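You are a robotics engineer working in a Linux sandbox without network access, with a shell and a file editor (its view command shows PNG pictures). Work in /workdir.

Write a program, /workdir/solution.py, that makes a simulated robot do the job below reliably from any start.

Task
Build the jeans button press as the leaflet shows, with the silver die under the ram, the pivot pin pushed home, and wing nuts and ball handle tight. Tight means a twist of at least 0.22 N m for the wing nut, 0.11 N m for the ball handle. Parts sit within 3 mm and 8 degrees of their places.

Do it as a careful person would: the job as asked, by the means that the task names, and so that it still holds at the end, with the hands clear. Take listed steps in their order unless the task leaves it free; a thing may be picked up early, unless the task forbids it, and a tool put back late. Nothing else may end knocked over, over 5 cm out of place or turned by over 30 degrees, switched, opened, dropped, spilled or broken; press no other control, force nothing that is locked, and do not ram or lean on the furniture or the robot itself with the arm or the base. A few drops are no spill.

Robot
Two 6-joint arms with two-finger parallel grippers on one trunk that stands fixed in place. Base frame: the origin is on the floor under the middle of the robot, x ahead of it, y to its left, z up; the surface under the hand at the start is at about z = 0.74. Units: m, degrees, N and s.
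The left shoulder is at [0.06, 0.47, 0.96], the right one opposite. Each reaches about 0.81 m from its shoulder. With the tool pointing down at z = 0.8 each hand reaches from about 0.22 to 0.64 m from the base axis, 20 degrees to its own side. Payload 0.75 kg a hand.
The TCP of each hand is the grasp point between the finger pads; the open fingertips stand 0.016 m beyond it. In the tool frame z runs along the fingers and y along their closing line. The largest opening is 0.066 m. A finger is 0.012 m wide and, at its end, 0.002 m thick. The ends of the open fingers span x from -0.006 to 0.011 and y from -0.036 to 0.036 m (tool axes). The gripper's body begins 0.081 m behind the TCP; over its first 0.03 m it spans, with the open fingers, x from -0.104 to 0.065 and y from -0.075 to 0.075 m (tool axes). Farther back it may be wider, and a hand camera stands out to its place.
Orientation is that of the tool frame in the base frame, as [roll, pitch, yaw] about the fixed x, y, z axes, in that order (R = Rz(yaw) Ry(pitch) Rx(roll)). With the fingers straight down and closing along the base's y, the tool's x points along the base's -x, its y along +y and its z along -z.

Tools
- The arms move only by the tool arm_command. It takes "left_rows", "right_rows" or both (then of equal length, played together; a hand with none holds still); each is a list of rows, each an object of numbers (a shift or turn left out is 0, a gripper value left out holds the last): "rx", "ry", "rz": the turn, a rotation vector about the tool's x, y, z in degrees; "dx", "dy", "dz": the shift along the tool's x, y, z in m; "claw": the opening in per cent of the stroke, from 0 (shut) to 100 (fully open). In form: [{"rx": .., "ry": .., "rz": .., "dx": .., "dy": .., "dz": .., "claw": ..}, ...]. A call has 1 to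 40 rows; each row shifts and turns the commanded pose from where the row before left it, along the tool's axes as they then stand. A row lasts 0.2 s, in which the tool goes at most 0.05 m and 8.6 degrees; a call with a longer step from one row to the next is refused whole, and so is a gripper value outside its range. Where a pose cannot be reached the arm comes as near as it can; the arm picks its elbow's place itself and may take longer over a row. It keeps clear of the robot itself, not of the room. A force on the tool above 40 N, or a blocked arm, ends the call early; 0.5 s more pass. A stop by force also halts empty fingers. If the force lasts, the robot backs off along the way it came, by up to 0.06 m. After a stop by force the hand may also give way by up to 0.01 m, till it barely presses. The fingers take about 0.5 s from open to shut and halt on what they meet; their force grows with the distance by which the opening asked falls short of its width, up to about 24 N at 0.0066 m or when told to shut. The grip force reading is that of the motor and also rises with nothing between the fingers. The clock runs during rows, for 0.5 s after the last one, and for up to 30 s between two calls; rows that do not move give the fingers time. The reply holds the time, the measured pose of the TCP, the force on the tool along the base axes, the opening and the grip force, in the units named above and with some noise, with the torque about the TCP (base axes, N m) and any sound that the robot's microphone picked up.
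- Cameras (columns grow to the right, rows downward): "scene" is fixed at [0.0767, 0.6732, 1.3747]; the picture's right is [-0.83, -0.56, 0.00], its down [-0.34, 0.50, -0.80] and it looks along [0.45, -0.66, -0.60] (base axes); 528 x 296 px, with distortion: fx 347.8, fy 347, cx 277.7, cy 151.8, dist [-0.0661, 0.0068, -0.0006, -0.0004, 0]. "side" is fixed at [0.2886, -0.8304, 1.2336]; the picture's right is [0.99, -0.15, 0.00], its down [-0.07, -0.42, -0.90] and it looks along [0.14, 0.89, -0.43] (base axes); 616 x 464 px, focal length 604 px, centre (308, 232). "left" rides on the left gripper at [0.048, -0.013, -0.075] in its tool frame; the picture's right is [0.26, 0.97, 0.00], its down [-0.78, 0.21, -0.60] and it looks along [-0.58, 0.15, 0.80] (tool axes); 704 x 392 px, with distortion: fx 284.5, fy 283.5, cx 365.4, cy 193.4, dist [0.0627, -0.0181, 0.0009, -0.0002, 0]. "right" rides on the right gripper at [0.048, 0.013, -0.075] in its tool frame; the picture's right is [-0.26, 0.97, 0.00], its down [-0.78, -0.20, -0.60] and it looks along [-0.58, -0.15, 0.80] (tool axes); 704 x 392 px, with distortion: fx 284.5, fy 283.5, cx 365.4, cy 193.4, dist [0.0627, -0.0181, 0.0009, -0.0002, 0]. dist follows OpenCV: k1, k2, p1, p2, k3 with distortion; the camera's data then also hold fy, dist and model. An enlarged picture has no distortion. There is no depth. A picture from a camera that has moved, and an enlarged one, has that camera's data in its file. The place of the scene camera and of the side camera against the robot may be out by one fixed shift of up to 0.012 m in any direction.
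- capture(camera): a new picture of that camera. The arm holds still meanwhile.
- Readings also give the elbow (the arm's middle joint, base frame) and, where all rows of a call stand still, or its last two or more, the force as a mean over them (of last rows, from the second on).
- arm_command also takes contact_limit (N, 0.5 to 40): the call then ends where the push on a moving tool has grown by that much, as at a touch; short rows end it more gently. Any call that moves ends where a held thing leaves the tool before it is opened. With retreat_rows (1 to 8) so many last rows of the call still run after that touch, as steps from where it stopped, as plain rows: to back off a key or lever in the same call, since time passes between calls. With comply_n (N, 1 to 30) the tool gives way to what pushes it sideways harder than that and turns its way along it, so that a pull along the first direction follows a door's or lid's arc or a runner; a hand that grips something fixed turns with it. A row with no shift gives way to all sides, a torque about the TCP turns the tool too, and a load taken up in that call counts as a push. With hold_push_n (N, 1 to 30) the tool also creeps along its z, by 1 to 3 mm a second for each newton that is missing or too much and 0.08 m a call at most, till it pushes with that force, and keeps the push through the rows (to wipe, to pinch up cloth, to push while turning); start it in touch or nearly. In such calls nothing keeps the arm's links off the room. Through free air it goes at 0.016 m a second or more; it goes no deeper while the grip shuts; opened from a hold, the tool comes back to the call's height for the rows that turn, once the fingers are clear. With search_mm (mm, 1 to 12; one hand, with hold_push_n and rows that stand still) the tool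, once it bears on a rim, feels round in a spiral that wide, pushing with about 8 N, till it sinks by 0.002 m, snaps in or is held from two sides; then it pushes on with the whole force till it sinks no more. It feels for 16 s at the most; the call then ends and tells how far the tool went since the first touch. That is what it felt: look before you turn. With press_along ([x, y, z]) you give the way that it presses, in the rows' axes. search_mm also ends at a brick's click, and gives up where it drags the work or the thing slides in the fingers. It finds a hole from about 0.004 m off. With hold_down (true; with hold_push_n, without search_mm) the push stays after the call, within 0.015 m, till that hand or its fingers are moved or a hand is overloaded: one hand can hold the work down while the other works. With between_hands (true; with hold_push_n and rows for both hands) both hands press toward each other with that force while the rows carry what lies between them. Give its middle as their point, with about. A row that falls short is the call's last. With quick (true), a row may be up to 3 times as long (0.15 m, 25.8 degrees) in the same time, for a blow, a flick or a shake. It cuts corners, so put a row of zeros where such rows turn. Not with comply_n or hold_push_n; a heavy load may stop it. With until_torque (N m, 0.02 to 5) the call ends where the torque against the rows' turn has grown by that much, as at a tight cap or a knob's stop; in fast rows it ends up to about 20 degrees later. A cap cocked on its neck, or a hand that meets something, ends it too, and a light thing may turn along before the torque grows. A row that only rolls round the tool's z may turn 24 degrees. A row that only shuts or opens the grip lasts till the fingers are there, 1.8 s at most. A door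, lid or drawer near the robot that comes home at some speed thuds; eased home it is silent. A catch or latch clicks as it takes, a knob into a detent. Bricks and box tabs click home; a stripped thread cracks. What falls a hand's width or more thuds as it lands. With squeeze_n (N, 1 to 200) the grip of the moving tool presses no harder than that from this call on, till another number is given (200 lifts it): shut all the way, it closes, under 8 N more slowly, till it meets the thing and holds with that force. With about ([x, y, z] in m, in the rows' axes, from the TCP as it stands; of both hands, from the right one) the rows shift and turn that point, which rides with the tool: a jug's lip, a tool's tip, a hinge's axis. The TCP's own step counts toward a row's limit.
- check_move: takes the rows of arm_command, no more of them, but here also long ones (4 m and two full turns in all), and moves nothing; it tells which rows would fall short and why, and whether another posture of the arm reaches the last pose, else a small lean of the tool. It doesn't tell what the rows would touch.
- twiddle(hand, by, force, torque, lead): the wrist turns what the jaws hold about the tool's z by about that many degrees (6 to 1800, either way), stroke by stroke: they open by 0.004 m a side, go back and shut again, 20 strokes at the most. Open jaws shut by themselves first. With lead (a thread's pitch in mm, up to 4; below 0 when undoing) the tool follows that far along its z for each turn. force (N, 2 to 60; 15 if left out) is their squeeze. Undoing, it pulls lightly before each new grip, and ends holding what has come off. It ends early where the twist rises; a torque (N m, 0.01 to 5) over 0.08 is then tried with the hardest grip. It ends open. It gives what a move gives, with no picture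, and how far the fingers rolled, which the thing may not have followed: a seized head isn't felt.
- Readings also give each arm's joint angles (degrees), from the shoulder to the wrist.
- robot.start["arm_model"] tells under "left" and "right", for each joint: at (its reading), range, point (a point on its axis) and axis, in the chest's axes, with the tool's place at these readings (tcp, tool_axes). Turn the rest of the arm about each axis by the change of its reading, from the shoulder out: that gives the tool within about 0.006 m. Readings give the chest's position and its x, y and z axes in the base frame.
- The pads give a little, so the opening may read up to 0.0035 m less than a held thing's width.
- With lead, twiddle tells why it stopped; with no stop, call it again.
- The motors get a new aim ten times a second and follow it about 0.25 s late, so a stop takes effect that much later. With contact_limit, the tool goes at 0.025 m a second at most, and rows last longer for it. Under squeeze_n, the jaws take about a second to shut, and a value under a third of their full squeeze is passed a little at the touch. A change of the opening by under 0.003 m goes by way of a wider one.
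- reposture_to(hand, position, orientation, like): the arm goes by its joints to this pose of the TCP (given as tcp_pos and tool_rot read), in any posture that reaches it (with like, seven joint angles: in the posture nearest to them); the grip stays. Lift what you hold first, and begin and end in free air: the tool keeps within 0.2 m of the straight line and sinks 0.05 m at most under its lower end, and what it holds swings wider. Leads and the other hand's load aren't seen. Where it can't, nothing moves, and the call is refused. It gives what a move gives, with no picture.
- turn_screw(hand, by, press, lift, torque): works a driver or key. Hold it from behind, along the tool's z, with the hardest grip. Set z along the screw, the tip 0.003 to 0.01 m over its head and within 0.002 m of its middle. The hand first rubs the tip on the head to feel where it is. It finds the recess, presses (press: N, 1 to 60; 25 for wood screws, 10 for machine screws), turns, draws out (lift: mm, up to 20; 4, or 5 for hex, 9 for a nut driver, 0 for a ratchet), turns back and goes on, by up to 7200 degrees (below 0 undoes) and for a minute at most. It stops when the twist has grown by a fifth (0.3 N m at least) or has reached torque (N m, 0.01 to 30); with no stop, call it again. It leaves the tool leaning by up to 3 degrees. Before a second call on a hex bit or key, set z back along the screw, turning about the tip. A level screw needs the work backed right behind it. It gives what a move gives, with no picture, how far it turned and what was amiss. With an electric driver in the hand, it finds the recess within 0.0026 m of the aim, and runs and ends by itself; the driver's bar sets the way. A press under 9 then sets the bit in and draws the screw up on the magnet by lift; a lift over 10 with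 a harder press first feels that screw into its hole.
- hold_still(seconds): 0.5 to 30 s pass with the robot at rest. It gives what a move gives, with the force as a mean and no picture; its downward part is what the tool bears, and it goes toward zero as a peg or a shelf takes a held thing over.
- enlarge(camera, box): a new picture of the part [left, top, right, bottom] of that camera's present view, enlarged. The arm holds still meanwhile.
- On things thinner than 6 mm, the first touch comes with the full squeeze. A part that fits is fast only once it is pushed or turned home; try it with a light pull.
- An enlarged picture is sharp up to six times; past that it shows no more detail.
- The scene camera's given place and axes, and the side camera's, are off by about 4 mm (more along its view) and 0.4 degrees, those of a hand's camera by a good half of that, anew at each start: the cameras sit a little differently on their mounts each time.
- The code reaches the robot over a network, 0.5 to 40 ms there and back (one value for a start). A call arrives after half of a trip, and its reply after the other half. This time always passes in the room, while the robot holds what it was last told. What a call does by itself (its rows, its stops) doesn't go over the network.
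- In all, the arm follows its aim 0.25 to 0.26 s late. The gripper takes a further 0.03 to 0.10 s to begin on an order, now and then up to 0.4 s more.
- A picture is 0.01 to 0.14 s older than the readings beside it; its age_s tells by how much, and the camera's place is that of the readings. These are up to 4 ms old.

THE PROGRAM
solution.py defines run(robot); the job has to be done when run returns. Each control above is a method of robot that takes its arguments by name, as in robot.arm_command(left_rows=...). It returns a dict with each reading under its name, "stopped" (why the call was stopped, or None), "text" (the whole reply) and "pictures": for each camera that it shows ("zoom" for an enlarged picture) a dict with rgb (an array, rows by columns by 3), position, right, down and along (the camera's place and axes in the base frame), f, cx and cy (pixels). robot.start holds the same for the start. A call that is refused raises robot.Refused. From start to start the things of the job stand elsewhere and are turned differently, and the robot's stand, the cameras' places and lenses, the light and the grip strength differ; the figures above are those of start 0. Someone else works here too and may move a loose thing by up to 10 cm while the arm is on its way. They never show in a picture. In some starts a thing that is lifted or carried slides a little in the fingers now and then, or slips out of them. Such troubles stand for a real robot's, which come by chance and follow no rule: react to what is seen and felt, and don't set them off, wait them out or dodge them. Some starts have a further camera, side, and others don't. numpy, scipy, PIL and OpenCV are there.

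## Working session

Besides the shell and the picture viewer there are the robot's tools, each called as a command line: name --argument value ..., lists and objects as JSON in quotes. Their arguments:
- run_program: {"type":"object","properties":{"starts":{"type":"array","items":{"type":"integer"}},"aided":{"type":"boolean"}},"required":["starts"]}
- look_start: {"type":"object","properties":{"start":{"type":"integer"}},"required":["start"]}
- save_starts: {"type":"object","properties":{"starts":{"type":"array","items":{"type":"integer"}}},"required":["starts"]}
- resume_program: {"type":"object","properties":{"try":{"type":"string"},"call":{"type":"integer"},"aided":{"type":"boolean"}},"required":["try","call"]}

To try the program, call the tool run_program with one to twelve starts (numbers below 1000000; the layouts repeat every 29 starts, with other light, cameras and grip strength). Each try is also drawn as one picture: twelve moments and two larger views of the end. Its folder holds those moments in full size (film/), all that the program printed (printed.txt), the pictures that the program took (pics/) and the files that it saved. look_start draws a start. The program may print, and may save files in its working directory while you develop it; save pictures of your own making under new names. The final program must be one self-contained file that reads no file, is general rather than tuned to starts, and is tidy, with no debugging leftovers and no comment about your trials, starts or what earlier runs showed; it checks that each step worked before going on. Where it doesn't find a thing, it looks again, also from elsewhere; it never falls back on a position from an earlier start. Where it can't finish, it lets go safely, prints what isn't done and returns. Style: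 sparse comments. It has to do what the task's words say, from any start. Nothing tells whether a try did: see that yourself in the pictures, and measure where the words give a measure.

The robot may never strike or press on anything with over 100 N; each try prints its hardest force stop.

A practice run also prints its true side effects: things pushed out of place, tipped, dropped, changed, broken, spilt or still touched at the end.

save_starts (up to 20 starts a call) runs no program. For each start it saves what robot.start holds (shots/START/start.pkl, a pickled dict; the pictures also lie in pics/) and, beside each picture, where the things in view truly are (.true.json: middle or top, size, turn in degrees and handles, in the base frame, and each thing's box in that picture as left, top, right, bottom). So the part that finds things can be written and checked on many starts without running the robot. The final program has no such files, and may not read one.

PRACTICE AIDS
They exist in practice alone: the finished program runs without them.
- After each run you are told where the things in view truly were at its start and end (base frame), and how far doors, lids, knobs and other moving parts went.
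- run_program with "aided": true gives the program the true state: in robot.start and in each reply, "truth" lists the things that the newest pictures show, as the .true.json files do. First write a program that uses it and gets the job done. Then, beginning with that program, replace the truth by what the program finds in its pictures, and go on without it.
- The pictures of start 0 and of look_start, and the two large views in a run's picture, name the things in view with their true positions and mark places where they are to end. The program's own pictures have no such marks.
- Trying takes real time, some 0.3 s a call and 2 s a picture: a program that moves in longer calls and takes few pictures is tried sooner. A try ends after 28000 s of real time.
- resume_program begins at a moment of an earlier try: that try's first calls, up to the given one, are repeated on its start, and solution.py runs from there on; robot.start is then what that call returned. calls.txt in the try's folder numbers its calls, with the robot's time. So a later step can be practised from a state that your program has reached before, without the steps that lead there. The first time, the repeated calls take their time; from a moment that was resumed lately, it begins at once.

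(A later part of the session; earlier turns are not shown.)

```bash
cd /workdir && cat src/fit.py src/scene.py src/plan.py
```

```text
def edge_points(view, shape, T, blockers, count):
    """The shape's visible edges: points in the world, their pixels, and unit normals in the picture."""
    eye = view.T[:3, 3]
    P, along = shape.outline(apply(inv(T), eye), count * (8 if shape.radius > 0.06 else 1))
    P, along = apply(T, P), along @ T[:3, :3].T
    px = view.project(P)
    keep = view.inside(px, 3) & ((P - eye) @ view.T[:3, 2] > 0.02)
    keep &= np.diff(np.floor(np.cumsum(keep) * min(1, count / (keep.sum() + 1e-9))), prepend=0) > 0
    for other, place, grow in [(shape, T, -0.0002)] + list(blockers) + view.blockers:
        if keep.any():
            back = inv(place)
            keep[keep] = ~other.hides(apply(back, P[keep]), apply(back, eye), grow)
    P, px = P[keep], px[keep]
    d = view.project(P + along[keep] * 1e-4) - px
    return P, px, d[:, ::-1] * [1, -1] / (np.linalg.norm(d, axis=1, keepdims=True) + 1e-9)


def edges_near(view, px, normal, reach, most=4):
    """Offsets along each normal at which the picture has an edge, and how clear these edges are."""
    coarse = max(1.0, reach / 14)
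    step = 0.7 * coarse
    offsets = np.arange(-int(reach / step) - 2, int(reach / step) + 3) * step
    line = px[:, None] + offsets[:, None] * normal[:, None]
    side = (normal[:, ::-1] * [1, -1])[:, None] * 1.6 * coarse
    img = view.blurred(0.7 * coarse)
    one, two, three = (sample(img, line + k * side) for k in (-1, 0, 1))
    mean = (one + two + three) / 3
    level = np.sqrt(mean[:, 1:-1].mean(2) / 120 + 0.15)
    across = np.linalg.norm(mean[:, 2:] - mean[:, :-2], axis=2) / level
    slant = np.linalg.norm(one - three, axis=2)[:, 1:-1] * (step / 1.6 / coarse) / level
    lo, mid, hi = across[:, :-2], across[:, 1:-1], across[:, 2:]
    clear = mid ** 2 / (mid ** 2 + 12 ** 2 + 12 * slant[:, 1:-1] ** 2) * ((mid > lo) & (mid >= hi))
    where = offsets[2:-2] + step * np.clip(0.5 * (lo - hi) / np.minimum(lo - 2 * mid + hi, -1e-6), -0.5, 0.5)
    clear = clear * view.inside(line[:, 2:-2], 1) * (0.5 + 0.5 * mid / (mid.max(1, keepdims=True) + 1e-6))
    best = np.argsort(-clear, axis=1)[:, :most]
    return np.take_along_axis(where, best, 1), np.take_along_axis(clear, best, 1)


def leeway(shift, turn, axes=np.eye(3)):
    """Information matrix of a pose known to so many mm and degrees along the given axes."""
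    B = np.kron(np.eye(2), axes)
    return B @ np.diag(1 / np.r_[np.broadcast_to(shift, 3) * 1e-3, np.radians(np.broadcast_to(turn, 3))] ** 2) @ B.T


def fit_shape(views, shape, T, prior, reach=0.004, blockers=(), count=260, pivot=None, expected=None):
    """Moves T till the shape's edges lie on those in the pictures.

    Returns the pose, the share of the edges that were found, and how many were in view.
    """
    pivot = shape.middle if pivot is None else np.asarray(pivot, float)
    expected = T if expected is None else expected
    share, total = 0.0, 0
    for span in (reach, reach * 0.6, max(reach * 0.25, 0.0006), 0.0005):
        centre = apply(T, pivot)
        rows = []
        for view in views:
            P, px, normal = edge_points(view, shape, T, blockers, count)
            if len(P) < 4:
                continue
            slope = np.column_stack([np.sum((view.project(P + e * 1e-5) - px) * normal, 1) for e in np.eye(3)]) * 1e5
            width = max(span * view.f[0] / np.linalg.norm(centre - view.T[:3, 3]), 2.0)
            rows.append((np.hstack([slope, np.cross(P - centre, slope)]), *edges_near(view, px, normal, width * 1.3),
                         np.full(len(P), width), np.full(len(P), max(0.7, 0.00015 * np.linalg.norm(slope, axis=1).mean()))))
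        if not rows:
            return T, 0.0, 0
        J, where, clear, width, floor = (np.concatenate(column) for column in zip(*rows))
        off = np.r_[centre - apply(expected, pivot), rotvec(T[:3, :3] @ expected[:3, :3].T)]
        x = np.zeros(6)
        for part in (0.6, 0.5, 0.4, 0.3, 0.25, 0.2):
            sigma = np.maximum(width * part, floor)
            miss = where - (J @ x)[:, None]
            like = clear * np.exp(-0.5 * (miss / sigma[:, None]) ** 2)
            like /= like.sum(1, keepdims=True) + 0.15
            w = like.sum(1) / (2.5 * floor * np.sqrt(sigma / floor)) ** 2
            pull = np.sum(like * miss, 1) / (like.sum(1) + 1e-9)
            x += np.linalg.solve((J.T * w) @ J + prior, J.T @ (w * pull) - prior @ (off + x))
        R = rot(x[3:])
        T = pose(R, centre + x[:3] - R @ centre) @ T
        miss = (where - (J @ x)[:, None]) / (1.6 * floor[:, None])
        share, total = float(np.mean(np.max(np.minimum(clear * 1.6, 1) * np.exp(-0.5 * miss ** 2), 1))), len(J)
    return T, share, total


X, Y, Z = (1, 0, 0), (0, 1, 0), (0, 0, 1)
# Where a part is gripped: centre, closing axis, width, how far the fingertips reach past the centre (mm), and a price.
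GRIPS = {
    'frame': [((28, 0, 134), X, 27.4, 13, 0), ((22, 0, 134), Y, 26, 13, 0.4)],
    'washer': [((0, 0, 1), Y, 18, 2.5, 0)],
    'wing nut': [((0, 0, 12.5), X, 33.6, 5, 0), ((0, 0, 7), Y, 14, 3, 0), ((0, 0, 7), (1, 2, 0), 14, 3, 2), ((0, 0, 7), (-1, 2, 0), 14, 3, 2)],
    'silver die': [((0, 0, 19.5), Y, 22, 5, 0)],
    'brass die': [((0, 0, 19.5), Y, 18, 5, 0)],
    'black die': [((0, 0, 19.5), Y, 18, 5, 0)],
    'spring': [((0, 0, 17), Y, 18.4, 5, 0)],
    'ram': [((0, 0, 80), Y, 22, 6, 0)],
    'lever': [((10, 0, 12), Y, 11.6, 5.5, 0), ((10, 0, 9.3), Z, 18.6, 3, 1)],
    'pin': [((0, 0, 41), Y, 17, 4.5, 0)],
    'ball': [((0, 0, 21.5), Y, 32, 7, 0)],
}
# The ways a part can rest on the table, as turns about its x and y (degrees).
RESTS = {
    'frame': [(0, 0), (85, 0), (-85, 0)],
    'washer': [(0, 0)],
    'wing nut': [(0, 0), (121, 0), (180, 0)],
    'silver die': [(0, 0), (0, 90), (0, 180)],
    'brass die': [(0, 0), (0, 90), (0, 180)],
    'black die': [(0, 0), (0, 90), (0, 180)],
    'spring': [(0, 0), (0, 90)],
    'ram': [(0, 0), (0, 86), (0, 180)],
    'lever': [(0, 0), (90, 0), (-90, 0)],
    'pin': [(90, 0), (180, 0)],
    'ball': [(0, 0), (0, 69), (0, 180)],
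}
# The ways a part may be put down between two grips, and their prices.
PAUSES = {
    'frame': [((0, 0), 0)], 'washer': [((0, 0), 3)], 'wing nut': [((0, 0), 0), ((121, 0), 3), ((22, 0), 2)],
    'silver die': [((0, 0), 1), ((0, 90), 1)], 'brass die': [((0, 0), 1), ((0, 90), 1)], 'black die': [((0, 0), 1), ((0, 90), 1)],
    'spring': [((0, 0), 0), ((0, 90), 2)], 'ram': [((0, 86), 0)], 'lever': [((0, 0), 0), ((90, 0), 2), ((-90, 0), 2)],
    'pin': [((90, 0), 0)], 'ball': [((0, 0), 0), ((0, 69), 3)],
}
# Patches of the board (cm from its middle), in each of which the freest spot is a place to put things down.
CELLS = (((-17, -14, -11), (-8, -4, 0, 4), (7, 9, 11), (13, 15)),
         ((-29, -26, -23), (-20, -17, -14), (-11, -8, -5), (-2, 0, 2), (5, 8, 11), (14, 17, 20), (23, 26, 29)))
SPINS = {'frame': 1, 'lever': 1, 'wing nut': 2}
LIFT = 0.03


class Part:
    def __init__(self, kind, T=None):
        self.kind, self.shape, self.T = kind, SHAPES[kind], T
        self.built = False

    @property
    def centre(self):
        return apply(self.T, self.shape.middle)


class Scene:
    def __init__(self):
        self.board, self.holders, self.base = Part('board'), Part('holders'), Part('base')
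        self.parts = [Part(kind) for kind in ('frame', 'washer', 'washer', 'wing nut', 'wing nut', 'silver die', 'brass die',
                                              'black die', 'spring', 'ram', 'lever', 'pin', 'ball')]
        self.frame = self.parts[0]

    def things(self, *but):
        return [p for p in [self.holders, self.base] + self.parts if p.T is not None and p not in but]

    def points(self, *but):
        P = np.vstack([apply(p.T, p.shape.skin) for p in self.things(*but)])
        return P[P[:, 2] > BOARD_Z + 0.001]

    def level(self, P, rim=0.0):
        on_board = np.all(np.abs(P[..., :2] - self.board.T[:2, 3]) < np.add((0.21, 0.34), rim), -1)
        return np.where(on_board, BOARD_Z, TABLE_Z)

    def room(self, P):
        """The least gap between these points and the table, the leaflet behind the board, and the robot's stand."""
        leaflet = self.board.T[0, 3] + 0.222 + 0.45 * (P[:, 2] - TABLE_Z) - P[:, 0]
        return min((P[:, 2] - self.level(P, 0.002)).min(), leaflet.min(), np.maximum(P[:, 0] - 0.205, P[:, 2] - 0.86).min())

    def rest(self, kind, way, yaw, place):
        """The pose of a part that rests with its middle over this place."""
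        shape, R = SHAPES[kind], rot_z(yaw) @ rot(np.radians([*way, 0]))
        x, y = np.asarray(place)[:2] - (R @ shape.middle)[:2]
        return pose(R, [x, y, self.level(np.asarray(place)) - (shape.corners @ R[2]).min()])


class Space:
    """The free room for one arm, among the given points."""

    def __init__(self, scene, arm, points):
        self.scene, self.arm, self.points = scene, arm, points
        self.high = points[points[:, 2] > 0.82]
        self.palm = palm(-arm.sign)

    def gap(self, T, opening, held=None):
        local = apply(inv(T), self.points)
        local = local[(np.abs(local - (-0.02, 0, -0.11)) < (0.115, 0.1, 0.155)).all(1)]
        gap = 0.025
        for shape, spare, near in ((fingers(round(opening * 1000)), 0, (local[:, 2] > -0.1) & (np.abs(local[:, 0]) < 0.055)),
                                   (self.palm, 0.005, local[:, 2] < -0.045)):
            gap = min(gap, self.scene.room(apply(T, shape.corners)) - spare)
            if near.any():
                gap = min(gap, shape.gap(local[near]).min() - spare)
        if held is not None:
            gap = min(gap, self.gap_of(held[0], T @ held[1]))
        return gap

    def gap_of(self, shape, T, table=True):
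        local = apply(inv(T), self.points)
        local = local[np.abs(local - shape.middle).max(1) < shape.radius + 0.02]
        return min(self.scene.room(apply(T, shape.corners)) if table else 1, shape.gap(local).min() if len(local) else 1)

    def forearm(self, q):
        elbow, wrist = apply(self.arm.stand, self.arm.chain.frames(q)[2][2:4])
        if not len(self.high):
            return 1.0
        share = np.clip((self.high - elbow) @ (wrist - elbow) / 0.09, 0, 1)
        return np.linalg.norm(self.high - elbow - share[:, None] * (wrist - elbow), axis=1).min() - 0.045

    def route(self, start, goal, opening, held=None, margin=0.018):
        """Joint waypoints that keep clear of everything, or None."""
        arm = self.arm

        def gap(q):
            return min(self.gap(arm.fk(q), opening, held), self.forearm(q))

        ends = [(arm.fk(q), min(gap(q), 0.004) - 0.0015) for q in (start, goal)]

        def free(q):
            T = arm.fk(q)
            need = min([margin] + [least + 7 * margin * np.linalg.norm(T[:3, 3] - E[:3, 3]) for E, least in ends])
            return T[0, 3] > 0.17 and T[1, 3] * arm.sign > -0.36 and gap(q) >= need

        def clear(a, b):
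            count = 2 + int(np.abs(b - a) @ (0.7, 0.7, 0.5, 0.25, 0.25, 0.12) / 0.012)
            return all(free(a + (b - a) * k / count) for k in sorted(range(1, count + 1), key=lambda k: -(k & -k)))

        def exits(q):
            T, found = arm.fk(q), []
            ways = [UP, -T[:3, 2]] + [unit(v * (1, 1, 0)) for v in (-T[:3, 2], T[:3, 3] - self.scene.base.centre)]
            for far, way in [(0, UP)] + list(itertools.product((0.04, 0.09), ways)):
                out = arm.ik(shifted(T, way * far), q)
                if out is None or np.abs(out - q).max() > 0.7 or (far and not clear(q, out)):
                    continue
                path = [out] if far else []
                found.append((far, path))
                for k in range(1, 5):
                    higher = out - np.radians([0, 7, 0, 0, 0, 0])
                    if not clear(out, higher):
                        break
                    out = higher
                    found.append((far + 0.06 * k + 0.01, path + [out]))
            return found

        if clear(start, goal):
            return [goal]
        pairs = sorted(itertools.product(exits(start), exits(goal)), key=lambda p: p[0][0] + p[1][0])
        for (_, out), (_, home) in pairs[:60] + pairs[60::5]:
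            if clear((out or [start])[-1], (home or [goal])[-1]):
                return out + home[::-1] + [goal]
        return self.route(start, goal, opening, held, margin / 2) if margin > 0.005 else None

    def carry(self, start, goal, hold, G):
        """Joint waypoints that bear the frame upright and spare the shoulder, or None."""
        arm, held = self.arm, ('frame', G)
        A, B = arm.fk(start), arm.fk(goal)
        M = B[:3, :3] @ A[:3, :3].T
        yaw = math.atan2(M[1, 0] - M[0, 1], M[0, 0] + M[1, 1])
        ends = [(T, min(self.gap(T, hold.width, (SHAPES['frame'], G)), 0.004) - 0.002) for T in (A, B)]

        def follow(lift, turn):
            up = np.array([0, 0, -lift * DEG])
            limbs, path = [start[:3], start[:3] + up, goal[:3] + up, goal[:3]], [start]
            for leg in range(3):
                count = 1 + int(max(np.abs(limbs[leg + 1] - limbs[leg]).max() / 0.03, (leg == 1) * abs(turn) / 0.07))
                for share in np.arange(1, count + 1) / count:
                    done = np.clip(leg - 1 + share, 0, 1)
                    R = rot_z(turn * done) @ between(A, pose(rot_z(-yaw)) @ B, done)[:3, :3]
                    q = arm.turned_to(limbs[leg] + (limbs[leg + 1] - limbs[leg]) * share, R, path[-1])
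                    if q is None or np.abs(q - path[-1]).max() > 0.35:
                        return None
                    if q[1] < min(start[1] - 0.005, path[-1][1] - 1e-6) and arm.toil(q, held) > 0.97:
                        return None
                    path.append(q)
            return path[1:] if np.abs(path[-1] - goal).max() < 0.01 else None

        def free(q, margin):
            T = arm.fk(q)
            need = min([margin] + [least + 12 * margin * np.linalg.norm(T[:3, 3] - E[:3, 3]) for E, least in ends])
            return min(self.gap(T, hold.width, (SHAPES['frame'], G)), self.forearm(q)) >= need

        paths = [follow(lift, turn) for lift in (0, 4, 8, 12, 17, 23) for turn in (yaw, yaw - math.copysign(2 * math.pi, yaw))]
        return next((path for margin in (0.024, 0.012) for path in paths[2:] + paths[:2] if path and all(free(q, margin) for q in path)), None)


class Hold:
    """One way to have a part in the fingers; G is the part's pose in the tool's frame."""

    def __init__(self, arm, kind, grip, pitch, flip):
        centre, axis, width, depth, self.price = grip
        y = unit(axis)
        z = rot(y * pitch) @ ((0, 1, 0) if y[2] else -UP)
        R = np.column_stack([np.cross(y * flip, z), y * flip, z])
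        self.G = inv(pose(R, (centre - R @ (3.2, 0, 16.5 - depth)) / 1000))
        self.arm, self.kind, self.grip, self.pitch, self.flip = arm, kind, grip, pitch, flip
        self.centre, self.width = np.divide(centre, 1000), width / 1000
        self.corners = np.vstack([fingers(round(width) + 6).corners, palm(-arm.sign).corners])

< truncated lines 292-314 >
...| (stretch < 0.16) | (rise > 0.2), np.inf, cost)


class Stance:
    """The arm with a hold on a part that lies at P: it comes along its fingers and leaves by rise, or the other way round."""

    def __init__(self, hold, P, rise, slack):
        self.hold, self.P, self.rise, self.opening = hold, P, rise, hold.width + 2 * slack
        self.T = P @ inv(hold.G)
        self.entry, self.lifted = shifted(self.T, -self.T[:3, 2] * hold.entry), shifted(self.T, rise)
        self.q = hold.arm.solve(self.T)[0]
        self.q_entry, self.q_lifted = (hold.arm.ik(T, self.q) for T in (self.entry, self.lifted))
        self.q_over = self.q_lifted
        if hold.kind == 'frame' and self.q_lifted is not None:
            self.q_lifted, self.q_over = (hold.arm.turned_to(self.q[:3] - (0, lean, rise[2] / Chain.FORE - 1.2 * lean), self.T[:3, :3], self.q)
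                                          for lean in (0, 2 * DEG))

    def widen(self, lying):
        """Opens the fingers so far that they pass a part that lies askew; False if they cannot."""
        own = apply(inv(self.T) @ lying, SHAPES[self.hold.kind].skin)
        while self.opening < STROKE - 0.002:
            if min(fingers(round(self.opening * 1000)).gap(own + (0, 0, back)).min() for back in (0, 0.008, 0.02)) > 0.003:
                return True
            self.opening += 0.003
        return False

    def price(self, space):
        """What narrow gaps and an awkward way in or out cost."""
        hold = self.hold
        if not hold.fits or any(q is None or np.abs(q - self.q).max() > 0.8 for q in (self.q_entry, self.q_lifted, self.q_over)):
            return math.inf
        gap = space.forearm(self.q)
        for T, opening in ((self.T, self.opening), (self.T, hold.width), (self.entry, self.opening),
                           (between(self.T, self.entry, 0.4), self.opening), (self.lifted, hold.width)):
            gap = min(gap, space.gap(T, opening))
            if gap < 0.0003:
                return math.inf
        toil = max(hold.arm.toil(self.q, (hold.kind, hold.G)) - 0.92, 0)
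        return 1.5 * (max(0.006 - gap, 0) / 0.005) ** 2 + 0.3 * min(float(strain(hold.arm, self.lifted, self.q)), 10) + 4 * toil


class Station:
    """A place where a part is picked up or put down: the poses that will do, and the cost of each hold on each."""

    def __init__(self, P, rise, spins, slack, price=0.0, seat=None):
        self.P, self.rise, self.slack, self.price, self.seat = P, np.asarray(rise, float), slack, price, seat
        self.poses = [P @ pose(rot_z(2 * math.pi * k / spins)) for k in range(spins)]
        self.prices, self.plain = [0.0] * spins, spins
        self.stances = {}

    def loosen(self, askew=False):
        """Adds grips that are a little high; with askew also those that turn the lever as the fingers shut."""
        for height in (0.0015, 0.003):
            self.poses += [shifted(P, UP * height) for P in self.poses[:self.plain]]
            self.prices += [0.8 + 500 * height] * self.plain
        centre = apply(self.P, np.divide(GRIPS['lever'][0][0], 1000))
        for yaw, roll, height in itertools.product((0, -15, 15, -25, 25, -35, 35, -45, 45) * askew, (0, -8, 8, -16, 16, -24, 24), (0, 2)):
            P = turned(turned(self.P, centre, self.P[:3, 0] * roll * DEG), centre, UP * yaw * DEG)
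            self.poses.append(shifted(P, UP * (height + abs(roll) / 10) / 1000))
            self.prices.append(1 + (yaw / 25) ** 2 + (roll / 14) ** 2 + height)
        return self

    def rate(self, grips, spaces):
        self.spaces, self.costs = spaces, []
        for arm, group in itertools.groupby(grips, lambda hold: hold.arm):
            group = list(group)
            T = np.array(self.poses)[None] @ np.array([inv(hold.G) for hold in group])[:, None]
            cost = strain(arm, T) + np.array([hold.price for hold in group])[:, None] + self.prices
            lowest = (T[..., 2, :3] @ np.array([hold.corners.T for hold in group])).min(-1) + T[..., 2, 3]
            cost[lowest < spaces[arm].scene.level(self.P[:3, 3])] = np.inf
            if self.seat:
                ray = T[..., :3, :3] @ unit((0, 0, 0.012) - arm.lens[:3, 3])
                cost += 0.8 * (1 - np.abs(ray @ unit(self.rise)))
            self.costs.append(cost)
        self.costs = np.vstack(self.costs)
        return self

    def check(self, grips, h):
        """Checks the cheapest pose for a hold against the room; returns its stance if that had been done before."""
        k, hold = int(self.costs[h].argmin()), grips[h]
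        if (h, k) in self.stances:
            return self.stances[h, k]
        space = self.spaces[hold.arm]
        stance = self.stances[h, k] = Stance(hold, self.poses[k], self.rise, self.slack)
        if k >= 3 * self.plain and not (stance.widen(self.P) and space.gap_of(SHAPES[hold.kind], stance.P, False) > 0.004):
            self.costs[h, k] = math.inf
        else:
            self.costs[h, k] += stance.price(space)
        if self.seat and self.costs[h, k] < math.inf:
            self.costs[h, k] += self.seat(stance, space)
        return None


def cheapest_chain(stations, grips, fewest, most):
    """The cost of the best way from the first station to the last in so many legs, and its first pick and put."""
    least = np.array([station.costs.min(1) for station in stations])
    prices, last = np.array([station.price for station in stations]), len(stations) - 1
    no_first_put, no_pick = np.zeros(least.shape), np.zeros(least.shape)

    @functools.lru_cache(None)
    def linked(source, goal, h):
        hold, ends = grips[h], (stations[source].check(grips, h).q_lifted, stations[goal].check(grips, h).q_over)
        return hold.kind != 'frame' or stations[source].spaces[hold.arm].carry(*ends, hold, hold.G) is not None

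    while True:
        spent, layers = np.r_[0, np.full(last, np.inf)], []
        for legs in range(1, most + 1):
            picked = spent[:, None] + least + no_pick
            put = picked.min(0) + least + prices[:, None] + (no_first_put if legs == 1 else 0)
            layers.append((put[last].min() if legs >= fewest else math.inf, picked.argmin(0), put.argmin(1)))
            spent = np.r_[np.inf, put[1:last].min(1), np.inf]
        count = int(np.argmin([layer[0] for layer in layers]))
        if layers[count][0] == math.inf:
            return math.inf, None, None
        chain, k = [], last
        for _, source, hold in layers[count::-1]:
            chain.insert(0, (source[hold[k]], k, hold[k]))
            k = chain[0][0]
        ends = [(last, chain[-1][2])] + [(k, h) for *both, h in chain for k in both]
        unchecked = next(((k, h) for k, h in ends if stations[k].check(grips, h) is None), None)
        if unchecked:
            least[unchecked] = stations[unchecked[0]].costs[unchecked[1]].min()
            continue
        source, goal, h = next((leg for leg in chain[::-1] if not linked(*leg)), (None,) * 3)
        if source is None:
            return (layers[count][0], *(stations[k].check(grips, chain[0][2]) for k in chain[0][:2]))
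        (no_pick[source] if source else no_first_put[goal])[h] = math.inf


def free_stations(scene, kind, space):
    """Stations on free parts of the board at which a part can be put down to be gripped anew."""
    shape, found = SHAPES[kind], []
    taken = cKDTree(space.points[:, :2])
    for way, price in PAUSES[kind]:
        count = 1 if way == (0, 0) and kind not in SPINS else 18
        for yaw in np.arange(count) * 2 * math.pi / count:
            P = scene.rest(kind, way, yaw, scene.board.T[:3, 3])
            foot = apply(P, shape.skin)[:, :2]
            foot = foot[np.unique(np.round(foot / 0.008), axis=0, return_index=True)[1]]
            for xs, ys in itertools.product(*CELLS):
                places = np.array(list(itertools.product(xs, ys))) / 100
                room = np.minimum(taken.query(foot + places[:, None], distance_upper_bound=0.05)[0].min(1), 0.05)
                room[np.any(np.abs(foot + places[:, None] - scene.board.T[:2, 3]) > (0.205, 0.335), (1, 2))] = 0
                if room.max() > 0.014:
                    station = Station(shifted(P, (*places[room.argmax()], 0)), UP * LIFT, SPINS.get(kind, 12 if count > 1 else 24),
                                      0.005, 2.5 + price + 0.012 / room.max())
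                    found.append(station.loosen() if price > 2 else station)
    return found


def plan_transfer(scene, arms, part, goal, coming=None):
    """The first pick and put on a part's way to the goal station, and whether that put is the last.

    With coming, the points of what is yet to be built: the move that gets the part out from behind it, or None if it can stay.
    """
    points = scene.points(part)
    now = {arm: Space(scene, arm, points) for arm in arms}
    later = now if coming is None else {arm: Space(scene, arm, np.vstack([points, coming])) for arm in arms}
    grips = [hold for arm in arms for hold in holds(arm, part.kind)]

    def start(spaces):
        return Station(part.T, UP * LIFT, SPINS.get(part.kind, 24), 0.005).loosen(part.kind == 'lever').rate(grips, spaces)

    first = start(later)
    cost, pick, put = cheapest_chain([first, goal.rate(grips, later)], grips, 1, 1)
    if cost > 5.5:
        pauses = [station.rate(grips, later) for station in free_stations(scene, part.kind, later[arms[0]])]
        cost, pick, put = cheapest_chain([first] + pauses + [goal], grips, 1, 3)
        if coming is not None:
            sooner, pick, put = cheapest_chain([start(now)] + pauses + [goal], grips, 2, 3)
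            note('stage?', part.kind, cost, sooner)
            if sooner < cost - 0.2:
                return pick, put, False
    if coming is not None:
        return None
    if pick is None:
        raise Setback('no way to grip the ' + part.kind)
    note('plan', part.kind, pick.hold.arm.side, pick.hold.grip[:2], round(pick.hold.pitch / DEG), pick.hold.flip, cost, put in goal.stances.values())
    return pick, put, put in goal.stances.values()


ARC = 6 * DEG
SPREAD = 0.044


def arc(space, T, q, S, opening, steps, margin=0.003):
    """Joint waypoints that take the tool from T round the z axis of S as far as there is room; clockwise for steps above 0."""
    path = []
    for k in range(1, abs(steps) + 1):
        U = turned(T, S[:3, 3], -S[:3, 2] * math.copysign(k * ARC, steps))
        before, q = q, space.arm.ik(U, q, 0.59)
        if q is None or np.abs(q - before).max() > 0.4 or abs(q[4]) < 14 * DEG or min(space.gap(U, opening), space.forearm(q)) < margin:
            break
        path.append(q)
    return path


class Orbit:
    """An arc round a screw's axis along which an arm can turn the part with one hold: from the spin high down to low."""

    def __init__(self, hold, high, path, price):
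        self.hold, self.high, self.low, self.path, self.price = hold, high, high - ARC * (len(path) - 1), path, price

    def pose(self, S, spin):
        return S @ pose(rot_z(spin)) @ inv(self.hold.G)

    def joints(self, S, spin):
        return self.hold.arm.solve(self.pose(S, spin), self.path[int(np.clip((self.high - spin) / ARC, 0, len(self.path) - 1))])[0]

    def way(self, S, start, end, skew=np.zeros(3)):
        shares = np.linspace(0, 1, 2 + int(abs(end - start) / ARC))[1:]
        return [self.joints(shifted(S, skew * share), start + (end - start) * share) for share in shares]

    def stroke(self, wings, firm):
        """Where a stroke begins on wings at this spin (or None), and how far it turns them.

        The fingers grip the hub up to 20 degrees off the wings and their tips at 90; a firm stroke needs the angles between.
        """
        if wings is None:
            return self.high, self.high - self.low
        least, most = np.radians((0, 76) if firm else (-20, 98))
        ahead = (wings - self.high - least) % math.pi + least
        start, ahead = (self.high, ahead) if ahead < most else (self.high - (math.pi + least - ahead), least)
        gain = start - self.low + (ahead - 25 * DEG) * (ahead < 25 * DEG if firm else 25 * DEG < ahead < 70 * DEG)
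        return start, (min(gain, 50 * DEG) if firm else gain) if start - self.low > 2 * ARC else -math.inf


def orbits(spaces, kind, S):
    found = []
    spaces = [Space(space.scene, space.arm, space.points[space.points[:, 2] > S[2, 3] + 0.009]) for space in spaces]
    for space, pitch, flip in itertools.product(spaces, (12, 18, 24, 30, 37, 45, 55), (1, -1)):
        hold = Hold(space.arm, kind, GRIPS[kind][kind == 'wing nut'], pitch * DEG, flip)
        poses = np.array([S @ pose(rot_z(-k * ARC)) @ inv(hold.G) for k in range(60)])
        cost, (q, stretch, spare) = strain(space.arm, poses), space.arm.solve(poses)
        _, far, left = space.arm.solve(poses @ pose(None, (0, 0, -0.035)))
        cost[(stretch > 0.587) | (far > 0.594) | (np.minimum(spare, left) < 4 * DEG)] = np.inf
        cost += [c < 4 and 4 * max(1.4 - 200 * min(space.gap(T, SPREAD), space.forearm(j)), 0) ** 2 for c, T, j in zip(cost, poses, q)]
        for limit in (1.5, 4):
            linked = (np.abs(q - np.roll(q, -1, 0)).max(1) < 0.3) & (cost < limit) & np.roll(cost < limit, -1)
            for first in np.flatnonzero(linked & ~np.roll(linked, 1)):
                k = (first + np.arange(min(np.argmin(np.roll(linked, -first)), 30) + 1)) % 60
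                if len(k) > 5:
                    found.append(Orbit(hold, -first * ARC, q[k], cost[k].mean() + 0.3 * cost[k].max() + 0.03 * max(pitch - 24, 0)))
    return found


def best_stroke(choices, current, wings, firm):
    """The orbit and the start of the stroke that gains most."""
    def worth(orbit):
        return (orbit.stroke(wings, firm)[1] + 0.5 * (orbit.high - orbit.low) * (not firm)) / DEG - 8 * orbit.price + 45 * (orbit is current)

    orbit = max(choices, key=worth, default=None)
    if orbit is None or worth(orbit) == -math.inf:
        raise Setback('no way to turn the part')
    return orbit, orbit.stroke(wings, firm)[0]


def plan_pinch(spaces, frame, short):
    """An arm and a pose, in the frame's axes, whose fingers span the pin's head and the far cheek beside the pin's tip."""
    options = []
    for space, pitch, flip in itertools.product(spaces, range(-90, 91, 10), (1, -1)):
        out = rot_y(pitch * DEG) @ UP
        y = unit(5 * out + (0, 46, 0)) * flip
        z = -unit(out - y * (out @ y))
        R = np.column_stack([np.cross(y, z), y, z])
        local = pose(R, ((28, -9.5 - 250 * short, 158.2) + 3.5 * out - R @ (3.2, 0, 16.5)) / 1000)
        T = frame @ local
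        q = space.arm.ik(shifted(T, -T[:3, 2] * 0.04), space.arm.solve(T)[0])
        if q is not None and min(space.gap(T, STROKE), space.forearm(q)) > 0.001:
            options.append((float(strain(space.arm, T)), space.arm, local, q))
    if min([math.inf] + [option[0] for option in options]) == math.inf:
        raise Setback('no way to push the pin')
    return min(options, key=lambda option: option[0])[1:]
```

```bash
cd /workdir && cat src/arm.py
```

```text
MASS = {'frame': (0.55, (0.009, 0, 0.055)), 'ram': (0.1, (0, 0, 0.05)), 'lever': (0.12, (0.01, 0, 0.01))}
TIP = np.array([0.0032, 0, 0.0165])


class Setback(Exception):
    """A step did not work and has to be taken up again."""


class Halted(Setback):
    """A move was ended early by the robot."""


def weights(across, tilt, way=UP, along=None, twist=None):
    """Weights for a shift and a turn that matter from so many mm and degrees on, across and along a way."""
    A, W = np.outer(way, way), np.zeros((6, 6))
    W[:3, :3] = ((np.eye(3) - A) / across + A / (along or across)) * 1000
    W[3:, 3:] = ((np.eye(3) - np.outer(UP, UP)) / tilt + np.outer(UP, UP) / (twist or tilt)) / DEG
    return W


class Arm:
    """One arm: its calibration against the board, and moves that allow for the joints' friction.

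    The world's frame is the board's: its top is at BOARD_Z and its grid lines lie at multiples of GRID.
    """

    STICK = np.radians([0.2, 0.28, 0.35, 0.45, 0.35, 0.45])
    SPREAD = np.r_[np.full(6, 1.6 * DEG), np.full(3, 0.5 * DEG), np.full(3, 0.003), 0.1, 0.1, 0.005, 0.5 * DEG, 0.5 * DEG]

    def __init__(self, robot, side):
        self.robot, self.side = robot, side
        self.sign = 1 if side == 'left' else -1
        start = robot.start
        self.chain = Chain(np.round(np.add(start['arm_model'][side]['point'][1], start['chest position']), 3))
        self.take(start)
        self.aim = self.told
        self.lens = inv(self.told) @ View(start['pictures'][side]).told
        self.bias = np.zeros(6)
        self.adopt(np.zeros(17))
        self.sightings, self.tip = [], TIP
        self.learnt = np.zeros((2, 6))
        self.held = self.hold = None
        self.in_step = self.parked = False

    def take(self, reply):
        side = self.side
        self.told = pose(Rotation.from_euler('xyz', reply[side + '_tool_rot'], degrees=True).as_matrix(), reply[side + '_tcp_pos'])
        q = np.radians(np.delete(reply[side + '_joint angles'], 2)) * [-self.sign, 1, 1, -self.sign, 1, -self.sign]
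        T, axes, points = self.chain.frames(q)
        J = np.vstack([np.cross(axes, T[:3, 3] - points).T * 14, axes.T, np.eye(6)])
        miss = np.r_[(self.told[:3, 3] - T[:3, 3]) * 14, rotvec(self.told[:3, :3] @ T[:3, :3].T), np.zeros(6)]
        self.q = q + np.linalg.lstsq(J, miss, rcond=None)[0]
        self.width = reply[side + '_gripper_width']
        self.torque = np.array(reply[side + '_ft_torque'])

    def adopt(self, errors):
        """Takes these errors of the joints' zeros, the camera's turn and shift, and the arm's own shift and tilt."""
        self.errors = errors
        self.mount = pose(rot(errors[6:9]), errors[9:12])
        self.stand = shifted(turned(np.eye(4), self.chain.shoulder, np.r_[errors[15:], 0]), errors[12:15])

    def fk(self, q):
        return self.stand @ self.chain.fk(q + self.errors[:6])

    def solve(self, T, near=None):
        """Joint readings for one pose or many, the stretch of the arm, and how far the joints are from their limits."""
        q, stretch = self.chain.solve(inv(self.stand) @ T, near)
        q = q - self.errors[:6]
        return q, stretch, np.minimum(q - Chain.LOW, Chain.HIGH - q).min(-1)

    def ik(self, T, near=None, reach=0.6):
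        q, stretch, spare = self.solve(T, near)
        return q if 0.15 < stretch < reach and spare > 0 else None

    @property
    def heavy(self):
        return bool(self.held) and self.held[0].kind == 'frame'

    @property
    def twist(self):
        """The torque with which the tool turns clockwise about the vertical: the mean of two ways to reckon it."""
        along = self.told[:3, 2]
        return (self.torque[2] + self.torque @ along / along[2]) / 2

    @property
    def tool(self):
        return self.fk(self.q)

    def camera(self, q, told):
        return self.fk(q) @ self.mount @ inv(self.chain.fk(q)) @ nudge(told, -self.bias)

    def eye(self, tool):
        return tool @ self.mount @ self.lens

    def facing(self, point, distance, yaw, slant, spin=0.0):
        """The tool's pose at which its camera sees the point above the fingers, looking toward yaw."""
        ray = rot_z(yaw) @ [math.sin(slant), 0, -math.cos(slant)]
        right = rot(ray * spin) @ rot_z(yaw)[:, 1]
        R = np.column_stack([right, np.cross(ray, right), ray]) @ rot([-0.38, 0, 0])
        return pose(R, point - ray * distance) @ inv(self.eye(np.eye(4)))

    def _seen(self, picture):
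        view = View(picture)
        view.arm, view.q = self, self.q
        view.fingers = fingers(round(self.width * 1000))
        return self.locate(view)

    def locate(self, view):
        view.T = self.camera(view.q, view.told)
        view.tool = view.T @ inv(self.eye(np.eye(4)))
        view.blockers = [(view.fingers, view.tool, 0.0005)]
        return view

    def look(self):
        return self._seen(self.robot.capture(camera=self.side)['pictures'][self.side])

    def zoom(self, points, border=0.008):
        """An enlarged picture of these points, or None if they are out of view."""
        whole = View(self.robot.start['pictures'][self.side])
        whole.T = self.eye(self.tool)
        px = whole.project(points)
        if not whole.inside(px).any():
            return None
        size = np.array([whole.w, whole.h])
        rim = border * whole.f[0] / np.linalg.norm(np.mean(points, 0) - whole.T[:3, 3])
        low, high = np.maximum(px.min(0) - rim, 0), np.minimum(px.max(0) + rim, size)
        half = size / 2 * np.clip(np.max((high - low) / size), 1 / 5, 1)
        centre = np.clip((low + high) / 2, half, size - half)
        return self.enlarged([*(centre - half), *(centre + half)])

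    def enlarged(self, box):
        return self._seen(self.robot.enlarge(camera=self.side, box=[float(v) for v in box])['pictures']['zoom'])

    def _misses(self, errors):
        """How far the fingertips and the camera's poses are from where these errors put them."""
        self.adopt(errors)
        misses = [np.r_[TIP - apply(self.mount, self.tip), 0, 0, 0]]
        for q, told, T, _ in self.sightings:
            C = self.camera(q, told)
            misses.append(np.r_[T[:3, 3] - C[:3, 3], rotvec(T[:3, :3] @ C[:3, :3].T)])
        return np.array(misses)

    def _solve(self, rounds, blur=0.0):
        """Fits the arm's errors to the sightings; blur is the further doubt about their place along the board."""
        errors = self.errors
        slopes = (self._misses(errors)[..., None] - np.stack([self._misses(errors + d * 1e-5) for d in np.eye(len(errors))], -1)) * 1e5
        noises = [np.eye(6) * 0.00025 ** 2] + [noise + np.diag([blur ** 2] * 2 + [0] * 4) for *_, noise in self.sightings]
        for gate in rounds:
            H, pull = np.diag(self.SPREAD ** -2), -errors / self.SPREAD ** 2
            misses = self._misses(errors)
            misses[1:, :2] = (misses[1:, :2] + GRID / 2) % GRID - GRID / 2
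            for miss, noise, J in zip(misses, noises, slopes):
                W = np.linalg.inv(noise)
                W = W / (1 + miss @ W @ miss / gate)
                H, pull = H + J.T @ W @ J, pull + J.T @ W @ miss
            errors = errors + np.linalg.solve(H, pull)
        self.adopt(errors)

    def shift(self, x, y):
        self.adopt(self.errors + np.r_[np.zeros(12), x, y, 0, 0, 0])

    def sight(self, view):
        """Notes where the board's grid puts the camera of this picture."""
        found = fit_grid(view, view.T)
        if found is not None:
            noise = 6 * np.linalg.inv(found[1] + np.eye(6)) + np.diag([0.0003] * 3 + [0.06 * DEG] * 3) ** 2
            self.sightings.append((view.q, view.told, found[0], noise))
        return found is not None

    def calibrate(self, views):
        """Works out the arm's errors, up to whole squares, from pictures of the board made with open fingers."""
        self.gauge_lens(views)
        if sum(self.sight(view) for view in views) < 5:
            raise Setback('the board is not to be seen')
        self._solve((1e5, 1e3, 100, 30), blur=1.0)
        phases = np.exp(2j * np.pi / GRID * self._misses(self.errors)[1:, :2])
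        self.shift(*np.angle(phases.sum(0)) * GRID / (2 * np.pi))
        self._solve((30, 30), blur=0.003)
        self._solve((100, 30, 30))
        self._solve((30, 30))

    def gauge_lens(self, views):
        """Takes the camera's place on the hand, and the bias of its readings, from pictures made at rest."""
        due = [self.chain.fk(view.q) @ self.lens for view in views]
        A = np.vstack([np.hstack([T[:3, :3], np.eye(3)]) for T in due] + [0.3 * np.eye(6)])
        misses = [np.column_stack([view.told[:3, 3] - T[:3, 3], rotvec(view.told[:3, :3] @ T[:3, :3].T)]) for view, T in zip(views, due)]
        x = np.linalg.lstsq(A, np.vstack(misses + [np.zeros((6, 2))]), rcond=None)[0]
        self.lens, self.bias = self.lens @ pose(rot(x[:3, 1]), x[:3, 0]), x[3:].T.ravel()
        mounted = [copy.copy(view) for view in views if not view.dist.any()]
        for view in mounted:
            view.T, view.blockers = self.lens, []
        self.tip = apply(fit_shape(mounted, fingers(66.5), np.eye(4), leeway(4, 0.4), 0.005, pivot=TIP)[0], TIP)

    def turned_to(self, limb, R, near):
        """The joint angles with this waist, shoulder and elbow at which the tool's axes are R, or None."""
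        T = self.fk(np.r_[limb, 0, 0, 0])
        return self.ik(pose(R, T[:3, 3] + (R[:, 2] - T[:3, 2]) * Chain.HAND), near, 0.605)

    def toil(self, q, held):
        """The shoulder's load as a share of what it is sure to lift."""
        return -self.band(q, held)[0, 1] / (4.55 * DEG) + self.learnt[0, 1] / (4.55 * DEG)

    def band(self, q, held=None):
        """How far the aim must lead each joint to turn it backward and forward."""
        T, axes, points = self.chain.frames(q)
        out = np.cross(axes[1], UP)
        elbow, wrist, tip = (np.array([points[2], points[3], T[:3, 3]]) - points[0]) @ out
        weight = 4.7 * elbow + 5.5 * (wrist - elbow) + 1.3 * (tip - wrist)
        sag = np.zeros(6)
        if held or self.held:
            kind, G = held or (self.held[0].kind, self.held[1])
            mass, centre = MASS.get(kind, (0.02, (0, 0, 0)))
            sag = np.sum(np.cross(apply(T @ G, centre) - points, UP * 9.8 * mass) * axes, 1)
        edges = np.radians([[-0.13, -weight, -0.55, 0, -0.25, -0.1], [0.13, 0.45 - 0.35 * weight, -0.05, 0, 0.05, 0.1]])
        return edges + sag / [[1e9, 74, 170, 32, 75, 15], [1e9, 210, 280, 32, 75, 15]] + self.learnt

    def _order(self, aim):
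        """Gives the motors these angles; for short ways only."""
        self.aim = self.chain.fk(aim)
        like = np.insert(np.degrees(aim) * [-self.sign, 1, 1, -self.sign, 1, -self.sign], 2, 0)
        self._check(self.robot.reposture_to(
            hand=self.side, position=self.aim[:3, 3].tolist(), like=like.tolist(),
            orientation=Rotation.from_matrix(self.aim[:3, :3]).as_euler('xyz', degrees=True).tolist()))
        self.in_step = True

    def resync(self):
        self._order(self.q + self.band(self.q).mean(0))

    def _check(self, reply):
        self.take(reply)
        if reply['stopped']:
            self.aim, self.in_step = self.chain.fk(self.q + self.band(self.q).mean(0)), False
            raise Halted(reply['stopped'])

    def _send(self, rows, **options):
        for first in range(0, len(rows), 40):
            self._check(self.robot.arm_command(**{self.side + '_rows': rows[first:first + 40]}, **options))

    def _rows_to(self, q):
        return self._rows_toward(self.chain.fk(q))

    def _rows_toward(self, goal):
        start, rows = self.aim, []
        count = 1 + int(max(np.linalg.norm(goal[:3, 3] - start[:3, 3]) / 0.048, angle_between(start, goal) / (8.4 * DEG)))
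        for k in range(count):
            T = between(start, goal, (k + 1) / count)
            step = inv(self.aim) @ T
            rows.append(dict(zip(('dx', 'dy', 'dz', 'rx', 'ry', 'rz'), np.r_[step[:3, 3], np.degrees(rotvec(step[:3, :3]))].tolist())))
            self.aim = T
        return rows

    def drive(self, path, pace=0.03, free=True, rest=False, opening=None, corners=False, **options):
        """Follows joint waypoints at pace m a row. In free air the friction is learnt; rest takes the strain off at the end."""
        first = last = self.q
        way, rows = np.full(6, 0.5), []
        for goal in path:
            A, B = self.chain.fk(last), self.chain.fk(goal)
            turn = max(angle_between(A, B), np.abs(goal - last).max() * 0.7)
            count = 1 + int(max(np.linalg.norm(B[:3, 3] - A[:3, 3]) / pace, turn / min(7.5 * DEG, pace * 5)))
            before, way = way, np.where(np.abs(goal - last) > 0.02 * DEG, goal > last, way)
            for k in range(0 if corners or before[1] == 0.5 else 1, count + 1):
                q = last + (goal - last) * k / count
                low, high = self.band(q)
                rows += self._rows_to(q + low + (high - low) * way)
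            first, last = last, goal
        rows += [{}]
        if rest:
            rows += self._rows_to(last + (low + high) / 2)
        if opening is not None:
            rows[0]['claw'] = min(100.0, 100 * opening / STROKE)
        self._send(rows, **options)
        if free:
            self._learn(first, last, way, 0.3 if rest else 0.6)

    def _learn(self, first, goal, way, gain):
        T, axes, points = self.chain.frames(self.q)
        short = goal - self.q
        short[:3] = np.linalg.solve(np.cross(axes, T[:3, 3] - points)[:3].T, self.chain.fk(goal)[:3, 3] - T[:3, 3])
        short = np.clip(short, -0.8 * DEG, 0.8 * DEG)
        self.learnt[:, 3:] += 0.12 * short[3:] * (abs(goal[4]) > 0.4)
        for j in range(3):
            if way[j] != 0.5:
                self.learnt[int(way[j]), j] += short[j] * gain * (1 if abs(goal[j] - first[j]) > 0.2 * DEG else 0.5)

    def line(self, T, start=None, q=None):
        """Joint waypoints of a straight way to T, or None."""
        start, q = (self.tool, self.q) if start is None else (start, q)
        count = 1 + int(max(np.linalg.norm(T[:3, 3] - start[:3, 3]) / 0.012, angle_between(start, T) / (6 * DEG)))
        path = []
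        for k in range(count):
            before, q = q, self.ik(between(start, T, (k + 1) / count), q, 0.604)
            if q is None or np.abs(q - before).max() > 0.6:
                return None
            path.append(q)
        return path

    def slide(self, T, **options):
        path = self.line(T)
        if path is None:
            raise Halted('out of reach')
        self.drive(path, **options)

    def levers(self, point):
        """How a point of the tool shifts and turns with each joint."""
        T, axes, points = self.chain.frames(self.q)
        return np.vstack([np.cross(axes, apply(T, point) - points).T, axes.T])

    def step(self, change, free=True, keep=0.5):
        """Turns the joints a little; keep is the share of their last shortfall that is still pushed for."""
        before, (low, high) = self.q, self.band(self.q)
        aim, sign = self.chain.solve(self.aim, before)[0], np.sign(change) * (np.abs(change) > 0.02 * DEG)
        edge = np.where(sign > 0, high, low)
        lead = change + keep * sign * np.maximum(sign * (aim - before - edge), 0)
        aim = np.where(sign == 0, aim, before + edge + lead)
        self._order(aim)
        left = (lead - self.q + before) * sign
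        moved = (self.q - before) * sign > 0.4 * self.STICK
        gain = free * np.where(moved, 0.35, 0.3 * (left > self.STICK)) * np.abs(sign)
        self.learnt[(sign > 0).astype(int), np.arange(6)] += gain * sign * np.clip(left, -0.6 * DEG, 0.6 * DEG)

    def nudge(self, shift, turn, point, weights, free=True, keep=0.5):
        """Shifts and turns the tool a little about a point, with the joints whose sticking matters least."""
        A, wanted = weights @ self.levers(point), weights @ np.r_[shift, turn]
        lag = self.chain.solve(self.aim, self.q)[0] - self.q
        low, high = self.band(self.q)
        options = []
        for moving in itertools.product((0, 1), (0, 1), (0, 1), (0, 1), (0, 1), (1,)):
            B = A * moving
            change = np.linalg.solve(B.T @ B + np.eye(6) / (3 * DEG) ** 2, B.T @ wanted)
            slack = np.maximum(np.where(change > 0, high - lag, lag - low), 0)
            doubt = (0.3 * self.STICK) ** 2 + (0.12 * slack) ** 2 + (self.heavy and change[1] < 0) * np.eye(6)[1]
            options.append((np.sum((B @ change - wanted) ** 2) + np.sum(B * B, 0) @ doubt, change))
        self.step(min(options[1:], key=lambda option: option[0])[1], free, keep)

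    def miss(self, T, point):
        """The shift of a point of the tool, and the turn, that would bring it to T."""
        now = self.tool
        return apply(T, point) - apply(now, point), rotvec(T[:3, :3] @ now[:3, :3].T)

    def settle(self, T, within=0.001, point=(0.003, 0, 0.012), tries=8):
        """Corrects till the given point of the tool is that near its place in T."""
        for _ in range(tries):
            shift, turn = self.miss(T, point)
            if np.linalg.norm(shift) < within:
                return True
            self.nudge(shift * min(1, 0.008 / np.linalg.norm(shift)), turn, point, weights(0.5, 0.8))
        return False

    def jaws(self, opening, squeeze=200):
        self._send([{'claw': min(100.0, 100 * opening / STROKE)}], squeeze_n=squeeze)
```

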